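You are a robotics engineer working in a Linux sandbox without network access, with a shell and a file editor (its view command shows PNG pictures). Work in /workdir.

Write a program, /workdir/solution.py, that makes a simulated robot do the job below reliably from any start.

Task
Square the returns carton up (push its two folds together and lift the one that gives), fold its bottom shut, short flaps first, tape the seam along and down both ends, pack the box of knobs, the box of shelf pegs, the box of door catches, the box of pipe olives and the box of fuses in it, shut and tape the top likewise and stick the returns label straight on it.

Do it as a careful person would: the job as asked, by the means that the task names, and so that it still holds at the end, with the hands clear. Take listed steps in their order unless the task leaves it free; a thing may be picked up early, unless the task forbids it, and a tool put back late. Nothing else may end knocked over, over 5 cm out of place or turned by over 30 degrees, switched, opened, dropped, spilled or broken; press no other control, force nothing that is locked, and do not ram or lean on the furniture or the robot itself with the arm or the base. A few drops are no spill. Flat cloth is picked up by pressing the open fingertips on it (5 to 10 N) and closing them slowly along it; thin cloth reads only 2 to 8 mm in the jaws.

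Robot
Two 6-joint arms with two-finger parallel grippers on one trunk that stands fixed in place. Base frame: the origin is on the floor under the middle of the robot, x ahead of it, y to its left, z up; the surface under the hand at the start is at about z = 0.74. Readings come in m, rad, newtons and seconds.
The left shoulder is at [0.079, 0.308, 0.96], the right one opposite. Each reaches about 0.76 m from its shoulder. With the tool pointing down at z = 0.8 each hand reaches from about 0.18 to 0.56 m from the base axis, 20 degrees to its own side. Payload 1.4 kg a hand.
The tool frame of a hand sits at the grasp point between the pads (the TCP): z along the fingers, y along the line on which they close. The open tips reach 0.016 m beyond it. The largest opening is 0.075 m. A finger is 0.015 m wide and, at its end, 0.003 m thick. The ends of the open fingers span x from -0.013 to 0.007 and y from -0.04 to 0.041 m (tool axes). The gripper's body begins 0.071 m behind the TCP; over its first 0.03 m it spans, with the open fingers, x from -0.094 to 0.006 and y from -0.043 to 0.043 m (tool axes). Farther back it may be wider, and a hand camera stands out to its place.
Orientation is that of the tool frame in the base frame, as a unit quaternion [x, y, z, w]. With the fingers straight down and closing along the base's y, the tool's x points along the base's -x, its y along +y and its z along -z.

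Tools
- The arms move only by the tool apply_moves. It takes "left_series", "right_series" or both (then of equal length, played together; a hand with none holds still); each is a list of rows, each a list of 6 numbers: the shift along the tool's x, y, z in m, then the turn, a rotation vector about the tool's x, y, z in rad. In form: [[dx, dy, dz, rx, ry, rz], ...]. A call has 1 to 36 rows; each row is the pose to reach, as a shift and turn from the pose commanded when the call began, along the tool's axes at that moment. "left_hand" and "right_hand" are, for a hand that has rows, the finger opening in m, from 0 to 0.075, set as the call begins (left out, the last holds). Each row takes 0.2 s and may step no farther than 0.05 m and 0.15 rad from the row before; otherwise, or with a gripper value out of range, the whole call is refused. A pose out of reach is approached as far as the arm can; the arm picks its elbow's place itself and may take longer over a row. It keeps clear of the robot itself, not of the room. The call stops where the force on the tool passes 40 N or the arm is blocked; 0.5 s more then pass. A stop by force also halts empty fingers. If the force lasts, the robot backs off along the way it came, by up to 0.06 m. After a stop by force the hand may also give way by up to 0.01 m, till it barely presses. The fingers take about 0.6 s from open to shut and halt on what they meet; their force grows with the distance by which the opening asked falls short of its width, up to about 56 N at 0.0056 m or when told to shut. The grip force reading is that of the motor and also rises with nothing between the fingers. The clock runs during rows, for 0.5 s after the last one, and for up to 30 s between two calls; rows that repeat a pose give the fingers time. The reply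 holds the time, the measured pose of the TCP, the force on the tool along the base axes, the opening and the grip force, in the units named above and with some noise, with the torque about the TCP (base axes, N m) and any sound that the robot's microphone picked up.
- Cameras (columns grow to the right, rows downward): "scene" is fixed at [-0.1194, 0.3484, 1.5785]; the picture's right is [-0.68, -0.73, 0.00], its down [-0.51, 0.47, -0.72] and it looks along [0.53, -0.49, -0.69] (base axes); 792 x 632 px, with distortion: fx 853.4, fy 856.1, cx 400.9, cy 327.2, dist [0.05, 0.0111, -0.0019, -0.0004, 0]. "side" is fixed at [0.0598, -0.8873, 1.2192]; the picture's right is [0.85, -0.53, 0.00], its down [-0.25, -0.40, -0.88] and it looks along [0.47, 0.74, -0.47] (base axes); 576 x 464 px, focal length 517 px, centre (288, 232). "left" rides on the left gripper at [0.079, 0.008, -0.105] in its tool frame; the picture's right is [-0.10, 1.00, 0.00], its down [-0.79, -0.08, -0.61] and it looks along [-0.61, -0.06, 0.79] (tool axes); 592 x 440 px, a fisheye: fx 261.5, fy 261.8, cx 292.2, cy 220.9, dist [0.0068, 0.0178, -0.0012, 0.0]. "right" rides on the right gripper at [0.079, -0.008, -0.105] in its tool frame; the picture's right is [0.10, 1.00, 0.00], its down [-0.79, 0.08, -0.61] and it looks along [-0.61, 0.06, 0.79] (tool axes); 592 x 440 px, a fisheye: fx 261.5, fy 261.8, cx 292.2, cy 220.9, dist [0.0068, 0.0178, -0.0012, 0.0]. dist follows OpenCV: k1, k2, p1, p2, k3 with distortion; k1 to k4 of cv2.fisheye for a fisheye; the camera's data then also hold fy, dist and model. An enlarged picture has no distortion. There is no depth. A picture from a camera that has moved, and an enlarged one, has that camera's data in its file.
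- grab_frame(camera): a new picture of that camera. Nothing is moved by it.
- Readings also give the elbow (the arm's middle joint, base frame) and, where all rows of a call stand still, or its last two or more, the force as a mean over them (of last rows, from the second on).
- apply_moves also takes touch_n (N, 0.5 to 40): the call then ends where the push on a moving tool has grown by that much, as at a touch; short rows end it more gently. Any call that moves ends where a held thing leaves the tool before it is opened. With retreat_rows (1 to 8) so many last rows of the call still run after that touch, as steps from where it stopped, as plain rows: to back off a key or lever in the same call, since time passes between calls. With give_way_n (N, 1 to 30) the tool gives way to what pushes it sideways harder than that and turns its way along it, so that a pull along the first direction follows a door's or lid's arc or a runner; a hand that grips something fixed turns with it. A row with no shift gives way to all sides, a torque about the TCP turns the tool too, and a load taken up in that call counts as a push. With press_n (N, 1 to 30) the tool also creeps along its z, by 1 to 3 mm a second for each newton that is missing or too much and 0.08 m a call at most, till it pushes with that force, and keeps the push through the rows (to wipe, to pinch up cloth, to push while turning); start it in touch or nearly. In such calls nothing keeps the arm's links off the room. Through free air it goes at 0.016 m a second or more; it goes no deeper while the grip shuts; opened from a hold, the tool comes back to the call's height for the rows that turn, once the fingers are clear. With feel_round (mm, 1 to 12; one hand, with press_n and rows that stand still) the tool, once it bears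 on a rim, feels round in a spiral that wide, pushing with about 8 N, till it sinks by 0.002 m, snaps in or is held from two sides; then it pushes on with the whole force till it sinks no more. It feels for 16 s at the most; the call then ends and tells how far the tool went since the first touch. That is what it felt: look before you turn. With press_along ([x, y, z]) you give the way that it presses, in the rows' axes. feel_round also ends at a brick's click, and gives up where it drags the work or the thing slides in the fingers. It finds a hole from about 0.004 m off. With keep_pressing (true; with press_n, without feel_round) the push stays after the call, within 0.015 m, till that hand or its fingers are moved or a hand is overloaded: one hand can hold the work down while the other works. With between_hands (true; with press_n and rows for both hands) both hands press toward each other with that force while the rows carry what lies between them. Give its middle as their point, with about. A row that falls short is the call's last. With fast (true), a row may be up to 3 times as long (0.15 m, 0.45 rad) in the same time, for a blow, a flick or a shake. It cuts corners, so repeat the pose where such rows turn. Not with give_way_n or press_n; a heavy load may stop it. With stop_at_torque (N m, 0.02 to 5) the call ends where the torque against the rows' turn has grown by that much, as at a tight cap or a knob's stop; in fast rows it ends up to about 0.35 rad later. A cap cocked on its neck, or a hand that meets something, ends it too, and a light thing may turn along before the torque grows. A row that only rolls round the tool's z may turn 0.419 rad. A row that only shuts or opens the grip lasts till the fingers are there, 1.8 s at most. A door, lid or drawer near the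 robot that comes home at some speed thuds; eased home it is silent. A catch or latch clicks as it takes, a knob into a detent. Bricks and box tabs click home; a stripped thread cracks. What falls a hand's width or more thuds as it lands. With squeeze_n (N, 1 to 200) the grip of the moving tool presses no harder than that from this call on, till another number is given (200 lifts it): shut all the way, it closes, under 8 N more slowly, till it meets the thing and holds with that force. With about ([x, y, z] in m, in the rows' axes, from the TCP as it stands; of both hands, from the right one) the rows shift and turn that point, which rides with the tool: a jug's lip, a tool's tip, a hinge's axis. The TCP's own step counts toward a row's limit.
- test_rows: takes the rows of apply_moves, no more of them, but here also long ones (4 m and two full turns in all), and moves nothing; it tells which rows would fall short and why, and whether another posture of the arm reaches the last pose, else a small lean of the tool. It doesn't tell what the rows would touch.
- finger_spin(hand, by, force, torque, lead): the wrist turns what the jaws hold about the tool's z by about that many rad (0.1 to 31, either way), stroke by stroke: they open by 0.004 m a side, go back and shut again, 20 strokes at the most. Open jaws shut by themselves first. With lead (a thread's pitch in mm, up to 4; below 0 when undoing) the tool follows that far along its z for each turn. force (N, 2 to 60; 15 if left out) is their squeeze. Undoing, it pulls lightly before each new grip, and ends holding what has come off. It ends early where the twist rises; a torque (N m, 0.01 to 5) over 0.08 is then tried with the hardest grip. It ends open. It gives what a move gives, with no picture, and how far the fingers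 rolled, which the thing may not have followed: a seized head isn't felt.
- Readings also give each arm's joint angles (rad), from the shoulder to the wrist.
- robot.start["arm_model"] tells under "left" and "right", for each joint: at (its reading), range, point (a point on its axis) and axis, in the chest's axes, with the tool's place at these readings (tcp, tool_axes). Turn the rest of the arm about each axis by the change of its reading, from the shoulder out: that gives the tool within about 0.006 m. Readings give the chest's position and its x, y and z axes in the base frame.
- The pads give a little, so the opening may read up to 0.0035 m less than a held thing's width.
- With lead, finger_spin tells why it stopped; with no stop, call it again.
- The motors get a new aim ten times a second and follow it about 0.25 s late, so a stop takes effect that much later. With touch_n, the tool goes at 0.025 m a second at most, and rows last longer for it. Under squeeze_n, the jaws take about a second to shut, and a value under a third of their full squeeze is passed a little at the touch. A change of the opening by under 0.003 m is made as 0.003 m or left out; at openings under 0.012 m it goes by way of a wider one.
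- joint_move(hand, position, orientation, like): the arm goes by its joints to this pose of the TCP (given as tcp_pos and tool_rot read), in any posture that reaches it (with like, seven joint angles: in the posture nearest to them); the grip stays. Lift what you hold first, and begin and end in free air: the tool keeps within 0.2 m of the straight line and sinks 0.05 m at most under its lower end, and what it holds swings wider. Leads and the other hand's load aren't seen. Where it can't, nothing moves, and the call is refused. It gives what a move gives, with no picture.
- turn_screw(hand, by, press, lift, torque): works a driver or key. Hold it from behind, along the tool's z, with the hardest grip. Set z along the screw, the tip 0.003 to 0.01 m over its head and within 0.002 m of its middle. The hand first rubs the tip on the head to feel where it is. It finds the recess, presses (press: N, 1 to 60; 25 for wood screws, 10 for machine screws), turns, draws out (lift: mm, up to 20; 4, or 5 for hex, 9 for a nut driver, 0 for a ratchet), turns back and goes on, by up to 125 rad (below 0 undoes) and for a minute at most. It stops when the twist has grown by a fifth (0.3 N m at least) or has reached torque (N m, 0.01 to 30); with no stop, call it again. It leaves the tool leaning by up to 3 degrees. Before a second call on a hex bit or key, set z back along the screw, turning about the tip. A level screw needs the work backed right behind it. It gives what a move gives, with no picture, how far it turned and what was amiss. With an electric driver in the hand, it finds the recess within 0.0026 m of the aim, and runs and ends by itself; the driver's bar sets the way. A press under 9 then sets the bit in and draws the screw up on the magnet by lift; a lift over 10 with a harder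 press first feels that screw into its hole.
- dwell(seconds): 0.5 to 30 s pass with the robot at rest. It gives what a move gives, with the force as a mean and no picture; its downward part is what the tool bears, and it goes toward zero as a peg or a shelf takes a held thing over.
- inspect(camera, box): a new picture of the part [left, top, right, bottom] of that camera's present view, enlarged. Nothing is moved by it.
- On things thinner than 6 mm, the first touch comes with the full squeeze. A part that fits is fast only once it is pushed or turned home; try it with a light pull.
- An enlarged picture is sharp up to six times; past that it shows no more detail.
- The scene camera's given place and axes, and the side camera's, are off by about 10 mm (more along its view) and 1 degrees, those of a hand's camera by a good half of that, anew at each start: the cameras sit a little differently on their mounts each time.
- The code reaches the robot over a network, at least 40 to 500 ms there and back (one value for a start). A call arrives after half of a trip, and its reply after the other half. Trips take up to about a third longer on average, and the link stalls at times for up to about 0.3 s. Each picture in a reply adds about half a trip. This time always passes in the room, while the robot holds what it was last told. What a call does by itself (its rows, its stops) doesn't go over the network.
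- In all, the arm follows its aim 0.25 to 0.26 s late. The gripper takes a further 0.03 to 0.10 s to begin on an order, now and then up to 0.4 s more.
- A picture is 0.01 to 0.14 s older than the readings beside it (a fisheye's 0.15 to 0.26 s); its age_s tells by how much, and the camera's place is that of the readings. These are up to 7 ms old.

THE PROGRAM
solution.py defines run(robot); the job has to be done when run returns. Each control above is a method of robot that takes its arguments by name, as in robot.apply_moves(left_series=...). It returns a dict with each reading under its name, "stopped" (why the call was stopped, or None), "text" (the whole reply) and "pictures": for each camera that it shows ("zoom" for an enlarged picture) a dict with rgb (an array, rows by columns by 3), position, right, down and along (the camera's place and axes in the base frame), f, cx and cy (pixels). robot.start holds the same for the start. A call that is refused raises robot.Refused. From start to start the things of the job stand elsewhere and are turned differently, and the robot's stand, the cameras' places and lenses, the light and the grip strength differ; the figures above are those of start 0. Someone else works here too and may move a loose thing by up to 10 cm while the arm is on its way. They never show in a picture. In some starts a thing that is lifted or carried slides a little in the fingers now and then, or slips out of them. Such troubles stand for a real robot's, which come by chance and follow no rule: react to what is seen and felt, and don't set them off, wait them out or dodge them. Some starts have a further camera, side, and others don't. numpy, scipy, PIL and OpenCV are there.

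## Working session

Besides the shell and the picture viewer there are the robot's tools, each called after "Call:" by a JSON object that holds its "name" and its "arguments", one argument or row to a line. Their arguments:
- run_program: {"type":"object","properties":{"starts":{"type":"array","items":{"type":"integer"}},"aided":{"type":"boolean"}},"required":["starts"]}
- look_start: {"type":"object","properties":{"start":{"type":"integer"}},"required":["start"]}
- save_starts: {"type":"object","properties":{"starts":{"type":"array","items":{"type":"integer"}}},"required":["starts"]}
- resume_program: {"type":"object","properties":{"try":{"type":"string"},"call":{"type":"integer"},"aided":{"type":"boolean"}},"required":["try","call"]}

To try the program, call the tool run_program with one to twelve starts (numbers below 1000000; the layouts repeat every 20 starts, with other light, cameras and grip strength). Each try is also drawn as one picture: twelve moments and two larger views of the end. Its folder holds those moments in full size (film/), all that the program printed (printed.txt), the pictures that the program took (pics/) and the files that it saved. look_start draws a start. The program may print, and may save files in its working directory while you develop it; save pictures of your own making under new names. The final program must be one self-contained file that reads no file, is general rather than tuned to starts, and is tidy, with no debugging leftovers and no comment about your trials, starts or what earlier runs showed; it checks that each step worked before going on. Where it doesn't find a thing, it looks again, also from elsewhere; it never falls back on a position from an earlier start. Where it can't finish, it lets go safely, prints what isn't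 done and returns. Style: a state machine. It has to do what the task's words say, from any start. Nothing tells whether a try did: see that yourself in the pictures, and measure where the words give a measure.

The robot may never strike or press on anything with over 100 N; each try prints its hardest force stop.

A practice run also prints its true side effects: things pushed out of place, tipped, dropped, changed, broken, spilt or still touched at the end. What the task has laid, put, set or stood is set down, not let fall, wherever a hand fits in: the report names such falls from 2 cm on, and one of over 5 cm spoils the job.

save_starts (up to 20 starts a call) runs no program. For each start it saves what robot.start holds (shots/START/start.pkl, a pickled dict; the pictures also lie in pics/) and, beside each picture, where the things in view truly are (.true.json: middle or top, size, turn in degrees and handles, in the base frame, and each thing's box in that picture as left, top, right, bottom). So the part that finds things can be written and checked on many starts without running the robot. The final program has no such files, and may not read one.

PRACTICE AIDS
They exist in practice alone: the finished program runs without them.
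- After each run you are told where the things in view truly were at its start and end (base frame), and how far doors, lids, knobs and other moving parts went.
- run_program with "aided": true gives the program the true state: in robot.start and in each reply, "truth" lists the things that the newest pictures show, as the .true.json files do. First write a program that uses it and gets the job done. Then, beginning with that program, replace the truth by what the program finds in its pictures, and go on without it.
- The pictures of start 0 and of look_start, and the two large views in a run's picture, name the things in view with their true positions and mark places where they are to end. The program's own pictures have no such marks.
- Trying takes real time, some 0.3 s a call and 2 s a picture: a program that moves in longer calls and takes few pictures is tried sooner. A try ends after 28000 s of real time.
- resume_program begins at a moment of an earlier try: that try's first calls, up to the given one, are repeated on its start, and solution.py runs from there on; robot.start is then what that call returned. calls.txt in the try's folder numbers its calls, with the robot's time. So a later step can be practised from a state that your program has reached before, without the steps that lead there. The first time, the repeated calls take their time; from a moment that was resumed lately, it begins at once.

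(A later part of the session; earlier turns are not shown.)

```bash
cd /workdir; wc -l src/*.py
```

```text
   303 src/a_geom.py
   112 src/b_room.py
   280 src/c_motion.py
   220 src/d_things.py
   244 src/e_sight.py
   176 src/f_eyes.py
   273 src/g_bench.py
   125 src/h_survey.py
   200 src/i_boxes.py
   441 src/j_carton.py
   265 src/k_tape.py
   100 src/l_label.py
   121 src/m_job.py
    79 src/z_dev.py
  2939 total
```

```bash
cd /workdir; cat src/k_tape.py
```

```text
# ----------------------------------------------------------------------------
# Taping. The right hand draws the gun over the carton from its +x end to its -x end, the handle leading,
# while the left hand holds the flaps and the carton down.
# ----------------------------------------------------------------------------
END = LENGTH / 2 + BOARD
DOWN_THE_END = 0.052
STEADYING = vec(0, -2.5, -13)


def handle_grip(place, lean, side, cant=0.0):
    """The tool in the gun's frame, leaning toward the roller and canted round the handle.
    Its camera is on the roller's side, or (-1) on the other."""
    R = rot(X, cant) @ axes(vec(np.sin(lean), 0, -np.cos(lean)), x=times(side, X))
    return pose(vec(place, HANDLE[1], 0.008 * np.abs(cant) - 0.002), R)


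HANDLE_OPENING = 0.054
WORKING_GRIP = handle_grip(-0.19, rad(22), 1)


def gun_at(carton, x, z, tilt):
    """The gun with its roller at a place in the plane of the seam, its handle raised by some angle (degrees)."""
    ahead = vec(np.cos(rad(tilt)), 0, -np.sin(rad(tilt)))
    side = vec(np.sin(rad(tilt)), 0, np.cos(rad(tilt)))
    return carton.T @ pose(vec(x, 0, z), columns(ahead, side, np.cross(ahead, side)))


def gun_way(first, last):
    """Places and tilts of the gun: up the first end, along the top and down the other end, for the cut."""
    x = vec(END + ROLLER, END + ROLLER, 0.075, 0, ROLLER - END, -END - ROLLER, -END - ROLLER)
    z = vec(LID - DOWN_THE_END, LID, LID + ROLLER, LID + ROLLER, LID + ROLLER, LID - DOWN_THE_END, LID - DOWN_THE_END)
    return x, z, vec(first, first, first - 20, (first + last) / 2 - 10, last + 10, last, 60)


class Taping(Folding):
    def rate_handle(self, poses):
        """How well the right hand can come down on the lying gun in each of some poses."""
        return self.rate("right", chained(over(poses, 0.07), poses), HANDLE_OPENING, ("table", GUN), gripped=self.room["table"])

    def shift_gun(self, places, worth):
        """Carries the gun close over the table, in whatever grip serves, to the best of some places."""
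        def way(place, share):
            return between(self.things[GUN].T @ pose(HANDLE), place @ pose(HANDLE), share) @ pose(-HANDLE)

        place, lean, side, cant = choices((-0.195, -0.235, -0.275), rad([-22, -10, 0, 10, 22, 34, 46]), (1, -1), rad([0, -12, -26, -40]))
        grips, gun, arm = handle_grip(place, lean, side, cant), self.things[GUN], self.arms["right"]
        picks = self.rate_handle(gun.T @ grips)
        picks[gaps_of(arm.balls(arm.linkage.inverse(gun.T @ grips[:, 0])[0], 0.02), [], gripped=gun.bounds()) < -0.008] = -1
        ease = np.minimum(picks, 0.01) + (0.2 * place + 0.05 * cant - 0.015 * np.abs(lean))[:, 0]
        plans = [(-1,)]
        for i in [i for i in np.argsort(-ease) if picks[i] > 0.003]:
            room = np.minimum(self.rate_handle(places[:, None] @ grips[i]),
                              self.rate("right", way(places[:, None], vec(0.25, 0.5, 0.75)) @ grips[i], 0.02, ("table", GUN)))
            score = np.where(room > 0.003, ease[i] + np.minimum(room, 0.012) + worth + 1, -1)
            if score.max(initial=-1) > 0:
                plans.append((score.max(), i, np.argmax(score)))
            if len(plans) > 8:
                break
        _, i, k = plans[best(np.array([plan[0] for plan in plans]), "shift the gun")]
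        note("  gun to", origin(places[k]).round(3), deg(yaw_of(axis(places[k], 0))).round(), place[i], deg(lean[i]), side[i], deg(cant[i]))  # DEV
        self.grasp("right", GUN, grips[i, 0], HANDLE_OPENING)
        poses = raised(way(places[k], np.linspace(0, 1, 9)) @ grips[i, 0], 0.012)
        self.move({"right": poses}, speed=0.08, turn=0.5, hold=1)
        self.leave("right", places[k], HANDLE_OPENING)

    def gun_places(self, reach, turns):
        """Free places for the gun round the one where it was found, and how far they are from that."""
        line = np.linspace(-reach, reach, 15 if reach > 0.03 else 5)
        dx, dy, turn = choices(line, line, turns)
        middle = self.gun_home @ pose(GUN_MIDDLE)
        places = (shifted(middle, vec(dx, dy, 0)) @ pose(R=rot(Z, turn)) @ pose(-GUN_MIDDLE))[:, 0]
        zone = [block(site, LENGTH + 0.3, WIDTH + 0.15, 0.3) for site in (self.bottom_site, self.top_site) if reach > 0.03]
        free = self.free_places(self.things[GUN], places, 0.015, [GUN], zone)
        return places[free], (np.hypot(dx, dy) + 0.08 * np.abs(turn))[free, 0]

    def resting_places(self):
        """Places where the gun can be taken and laid down in the working grip."""
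        places, far = self.gun_places(0.22, rad(np.arange(0, 101, 10)))
        room = self.rate_handle(places[:, None] @ WORKING_GRIP)
        return places[room > 0.008], (np.minimum(room, 0.018) - 0.1 * far)[room > 0.008]

    def take_gun(self):
        for _ in range(3):
            if self.rate_handle(self.things[GUN].T @ WORKING_GRIP[None, None])[0] < 0.004:
                self.shift_gun(*self.resting_places())
        self.pick("right", GUN, WORKING_GRIP, HANDLE_OPENING)

    def lay_gun(self):
        places, worth = self.resting_places()
        self.put("right", places[best(worth + 1, "lay the gun down")], HANDLE_OPENING)

    def stow_gun(self):
        """Puts the gun back as it was found."""
        for _ in range(3):
            distance, angle = gap(self.things[GUN].T @ pose(GUN_MIDDLE), self.gun_home @ pose(GUN_MIDDLE))
            if distance < 0.026 and angle < rad(14):
                return
            places, far = self.gun_places(0.014, rad([-8, -4, 0, 4, 8]))
            self.shift_gun(places, -0.6 * far)
        raise Trouble("the gun isn't back in its place")

    def plan_taping(self, carton):
        """The gun's tilts at the two ends, and the left hand's holds across the seam and beside it."""
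        shut, right, left = carton.folded(range(4), SHUT), self.arms["right"], self.arms["left"]
        balls = Gun().balls()
        held = np.column_stack([at(inv(WORKING_GRIP), balls[:, :3]), balls[:, 3]])
        first, last = choices((95, 100, 105, 110), (20, 25, 30, 35))
        poses = gun_at(carton, *(np.broadcast_to(v, (len(first), 1, 7))[:, 0] for v in gun_way(first, last))) @ WORKING_GRIP
        room = self.rate("right", poses, 0.02, ["carton", GUN], touched=shut.blocks(), held=held)
        k = int(np.argmax(np.minimum(room, 0.012) - 0.0002 * (np.abs(first - 105) + np.abs(last - 30))[:, 0]))
        middles, radii = right.linkage.balls(right.linkage.inverse(poses[k])[0], 0.02, held)

        def hold(poses, width, force, stages, cost, **exempt):
            other = middles[stages].reshape(-1, 3), np.tile(radii, len(middles[stages]))
            wrench = np.append(along(carton.T, force), NOWHERE)
            room = np.minimum(self.rate("left", chained(raised(poses, 0.07), poses), width, ["carton", GUN], other=other, **exempt),
                              self.rate("left", poses, width, list(self.room), wrench=wrench))
            told = left.bearing(poses[:, 0], wrench)[1]
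            lead = gap(left.linkage.forward(told), poses[:, 0])[0]
            room, fine = np.minimum(room, MOST_LEAD + 0.02 - lead), room > -0.01
            P, sizes = left.balls(told[fine])
            room[fine] = np.minimum(room[fine], off_balls(P[:, :BODY.start], sizes[:BODY.start], *other))
            i = int(np.argmax(2 * np.minimum(room, 0.016) - 0.12 * lead - cost[:, 0]))
            return room[i], inv(carton.T) @ poses[i, 0]

        x, lean, tip, turn, face = choices((-0.01, -0.03, -0.05, -0.07), rad(np.arange(0, 46, 5)), rad([-8, 0, 8]), rad([-15, 0, 15]), (0, math.pi))
        across = hold(carton.T @ tip_at(vec(x, 0, LID), rot(X, tip) @ aimed(turn, lean, face)), OPEN, -18 * Z, slice(3),
                      0.05 * np.abs(x + 0.03) + 0.02 * np.abs(tip) + 0.015 * np.abs(turn), gripped=shut.blocks())
        x, yaw, lean, roll = choices((-0.08, -0.06, -0.04, -0.02), rad(np.arange(-130, -29, 10)),
                                     rad(np.arange(30, 66, 7)), rad(np.arange(-180, 180, 30)))
        beside = hold(tip_at(at(carton.T, vec(x, 0.064, LID)), aimed(yaw, lean, roll)), 0, STEADYING, slice(2, None),
                      0.2 * np.abs(x + 0.02), touched=shut.blocks())
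        note("  taping", first[k], last[k], room[k].round(3), across[0].round(3), origin(across[1]).round(3), axis(across[1], 2).round(2), beside[0].round(3), origin(beside[1]).round(3), axis(beside[1], 2).round(2))  # DEV
        return min(room[k], across[0], beside[0]), (first[k, 0], last[k, 0]), across[1], beside[1]

    def hold_flaps(self, hold):
        """Presses both long flaps down with the open left hand, then narrows it to the seam."""
        self.travel({"left": raised(self.carton.T @ hold, 0.085)}, {"left": OPEN}, margin=0.015)
        self.confirm_carton(["left"])
        T = self.carton.T @ hold
        self.move({"left": raised(T, 0.07)})
        self.settle("left")
        self.move({"left": Path(raised(T, vec(0.045, 0.02, 0)), times(vec(2, 10, 18), -Z))}, speed=0.06)
        self.move({"left": Path(T, -15 * Z)}, grip={"left": 0.03}, hold=3)
        self.eyes.expect(self.carton.folded(range(4), SHUT), carton_doubt(0.005, 0.04, 0.03))
        if self.off_course("left")[2] > 0.015:
            raise Trouble("the flaps haven't gone down")

    def gauge_gun(self):
        """Looks at the gun in the hand, for where its roller is."""
        name, grip, width = self.holding["right"]
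        tool = self.arms["right"].now
        gun = HeldGun(tool, grip)
        views = self.views(corners(gun.bounds()))
        for view in views:
            view.screen = view.screen[:-len(self.arms["right"].held)]
        fit = self.eyes.refine(gun, views, vec(0.003, 0.001, 0.003, 0.01, 0.05, 0.01), self.screens(), starts=(30, 4, 1))
        self.show("gauge", views, fit)  # DEV
        note("  roller in hand off by", (1000 * at(inv(gun.T), origin(fit.thing.T))).round(1))  # DEV
        if fit.share > 0.4:
            self.holding["right"] = name, inv(fit.thing.T) @ tool, width

    def tape(self):
        """One strip: up the first end, along the seam, down the other end, and the cut."""
        if "right" not in self.holding:
            self.watch()
            self.centre()
            self.take_gun()
        score, (first, last), across, beside = self.plan_taping(self.carton)
        best(np.array([score + 0.004]), "tape the carton where it stands")
        arm = self.arms["right"]

        def roller():
            p = at(inv(self.carton.T) @ arm.now @ inv(self.holding["right"][1]), NOWHERE)
            note("    roller", (1000 * p).round(), self.heard)  # DEV
            return p

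        def draw(x, z, tilt, push=NOWHERE, speed=0.04, **options):
            grip = self.holding["right"][1]
            poses = gun_at(self.carton, np.atleast_1d(x), z, np.asarray(tilt, float)) @ grip
            self.move({"right": Path(poses, along(self.carton.T, push), origin(inv(grip)))}, speed, 0.45, **options)
            self.check_hold("right")

        xs, zs, tilts = gun_way(first, last)
        self.approach("right", gun_at(self.carton, xs[:3] + vec(0.035, 0, 0), zs[:3], tilts[:3]) @ WORKING_GRIP, margin=0.018)
        self.hold_flaps(across)
        self.gauge_gun()
        self.watch()
        draw(xs[0] + 0.012, zs[0], first)
        self.settle("right")
        draw(xs[0] - 0.006, zs[0], first)
        x, self.heard = roller()[0], []
        draw(x, zs[0], first, -5 * X, speed=0.08, hold=1)
        draw(x, LID - 0.012, first, -5 * X, hold=1)
        roller()  # DEV
        draw(x, roller()[2], first, speed=0.08)
        draw(vec(x + 0.004, x, END - 0.012), vec(LID, LID + 0.026, LID + 0.022), first - vec(0, 5, 10), speed=0.06)
        self.settle("right")
        draw(END - 0.012, zs[2] - 0.006, first - 10)
        z = roller()[2]
        draw(END - 0.012, z, first - 10, vec(-1, 0, -8), speed=0.08, hold=1)
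        draw(xs[2], z, tilts[2], vec(-2, 0, -8))
        roller()  # DEV
        self.shift_hold(beside)
        draw(xs[3:5], z, tilts[3:5], vec(-2, 0, -7), speed=0.05, hold=1)
        draw(roller()[0], z, tilts[4], speed=0.08)
        self.eyes.loosen(carton_doubt(0.003, 0.02))
        self.watch(["left"])
        draw(vec(-END, xs[5] - 0.012, xs[5] - 0.01), vec(z + 0.008, z, LID - 0.012), last, speed=0.06)
        self.settle("right")
        draw(xs[5] + 0.006, LID - 0.012, last)
        x = roller()[0]
        draw(x, LID - 0.012, last, 5 * X, speed=0.08, hold=1)
        draw(x, zs[5], last, 5 * X, hold=1)
        roller()  # DEV
        self.cut(lambda tilt, force: draw(roller()[0], zs[5], tilt, force * X, speed=0.05))
        draw(vec(x, x - 0.03, x - 0.035), vec(zs[5], zs[5], LID + 0.04), 55, speed=0.08)
        self.lift_left()
        self.stand_back(["left"])
        self.lay_gun()

    def lift_left(self):
        T = self.arms["left"].now
        self.move({"left": chained(T, raised(T, 0.055))}, speed=0.12)

    def shift_hold(self, beside):
        """Takes the left hand off the seam and presses the carton down beside it."""
        self.lift_left()
        self.travel({"left": raised(self.carton.T @ beside, 0.035)}, {"left": 0}, margin=0.012)
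        self.eyes.loosen(carton_doubt(0.003, 0.02, flaps=dict.fromkeys(LONG, 0.06)))
        self.watch(["left"])
        T = self.carton.T @ beside
        self.move({"left": Path(chained(raised(T, 0.02), T, T), times(vec(0, 0, 1), along(self.carton.T, STEADYING)))}, speed=0.08)

    def cut(self, tilt_to):
        """Tilts the gun against the end till its blade is heard to part the tape."""
        self.heard = []
        for tilt, force in ((45, 4), (56, 5), (66, 6), (75, 6)):
            tilt_to(tilt, force)
            if "snap" in self.heard:
                return

    def taped_shares(self):
        """How much of the seam, and of its way down each end, shows tape."""
        carton, shares = self.carton, []
        down = LID - np.arange(0.006, 0.036, 0.003)
        for part, hand, normal in ((vec(np.arange(0.006 - END, END - 0.005, 0.004), 0, LID), "right", Z),
                                   (vec(END, 0, down), "right", X), (vec(-END, 0, down), "left", -X)):
            P = at(carton.T, part[:, None] + times(vec(-0.012, 0.012, -0.05, 0.05), Y) + 0.002 * normal)
            self.face(hand, P.mean((0, 1)), along(carton.T, normal), 0.7)
            tones, seen = self.eyes.take(hand).sample(P, carton.blocks())
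            strength = norm(tones[..., 1:])
            more = strength[:, :2].mean(1) - np.median(strength[:, 2:][seen[:, 2:]]) if seen[:, 2:].any() else 0
            shares.append(np.mean((more > 0.18)[seen[:, :2].all(1)]) if seen[:, :2].all(1).any() else 0.0)
            note("  tape", "".join("?" if not s else str(int(np.clip(10 * m, 0, 9))) for m, s in zip(more + 0 * strength[:, 0], seen[:, :2].all(1))))  # DEV
        return shares

    def check_tape(self):
        self.eyes.loosen(carton_doubt(0.006, 0.05, flaps=dict.fromkeys(LONG, 0.04)))
        self.watch()
        seam, *ends = self.taped_shares()
        note("  taped", np.round([seam, *ends], 2))  # DEV
        return seam > 0.9 and min(ends) > 0.6 and self.least(LONG) > 80
```

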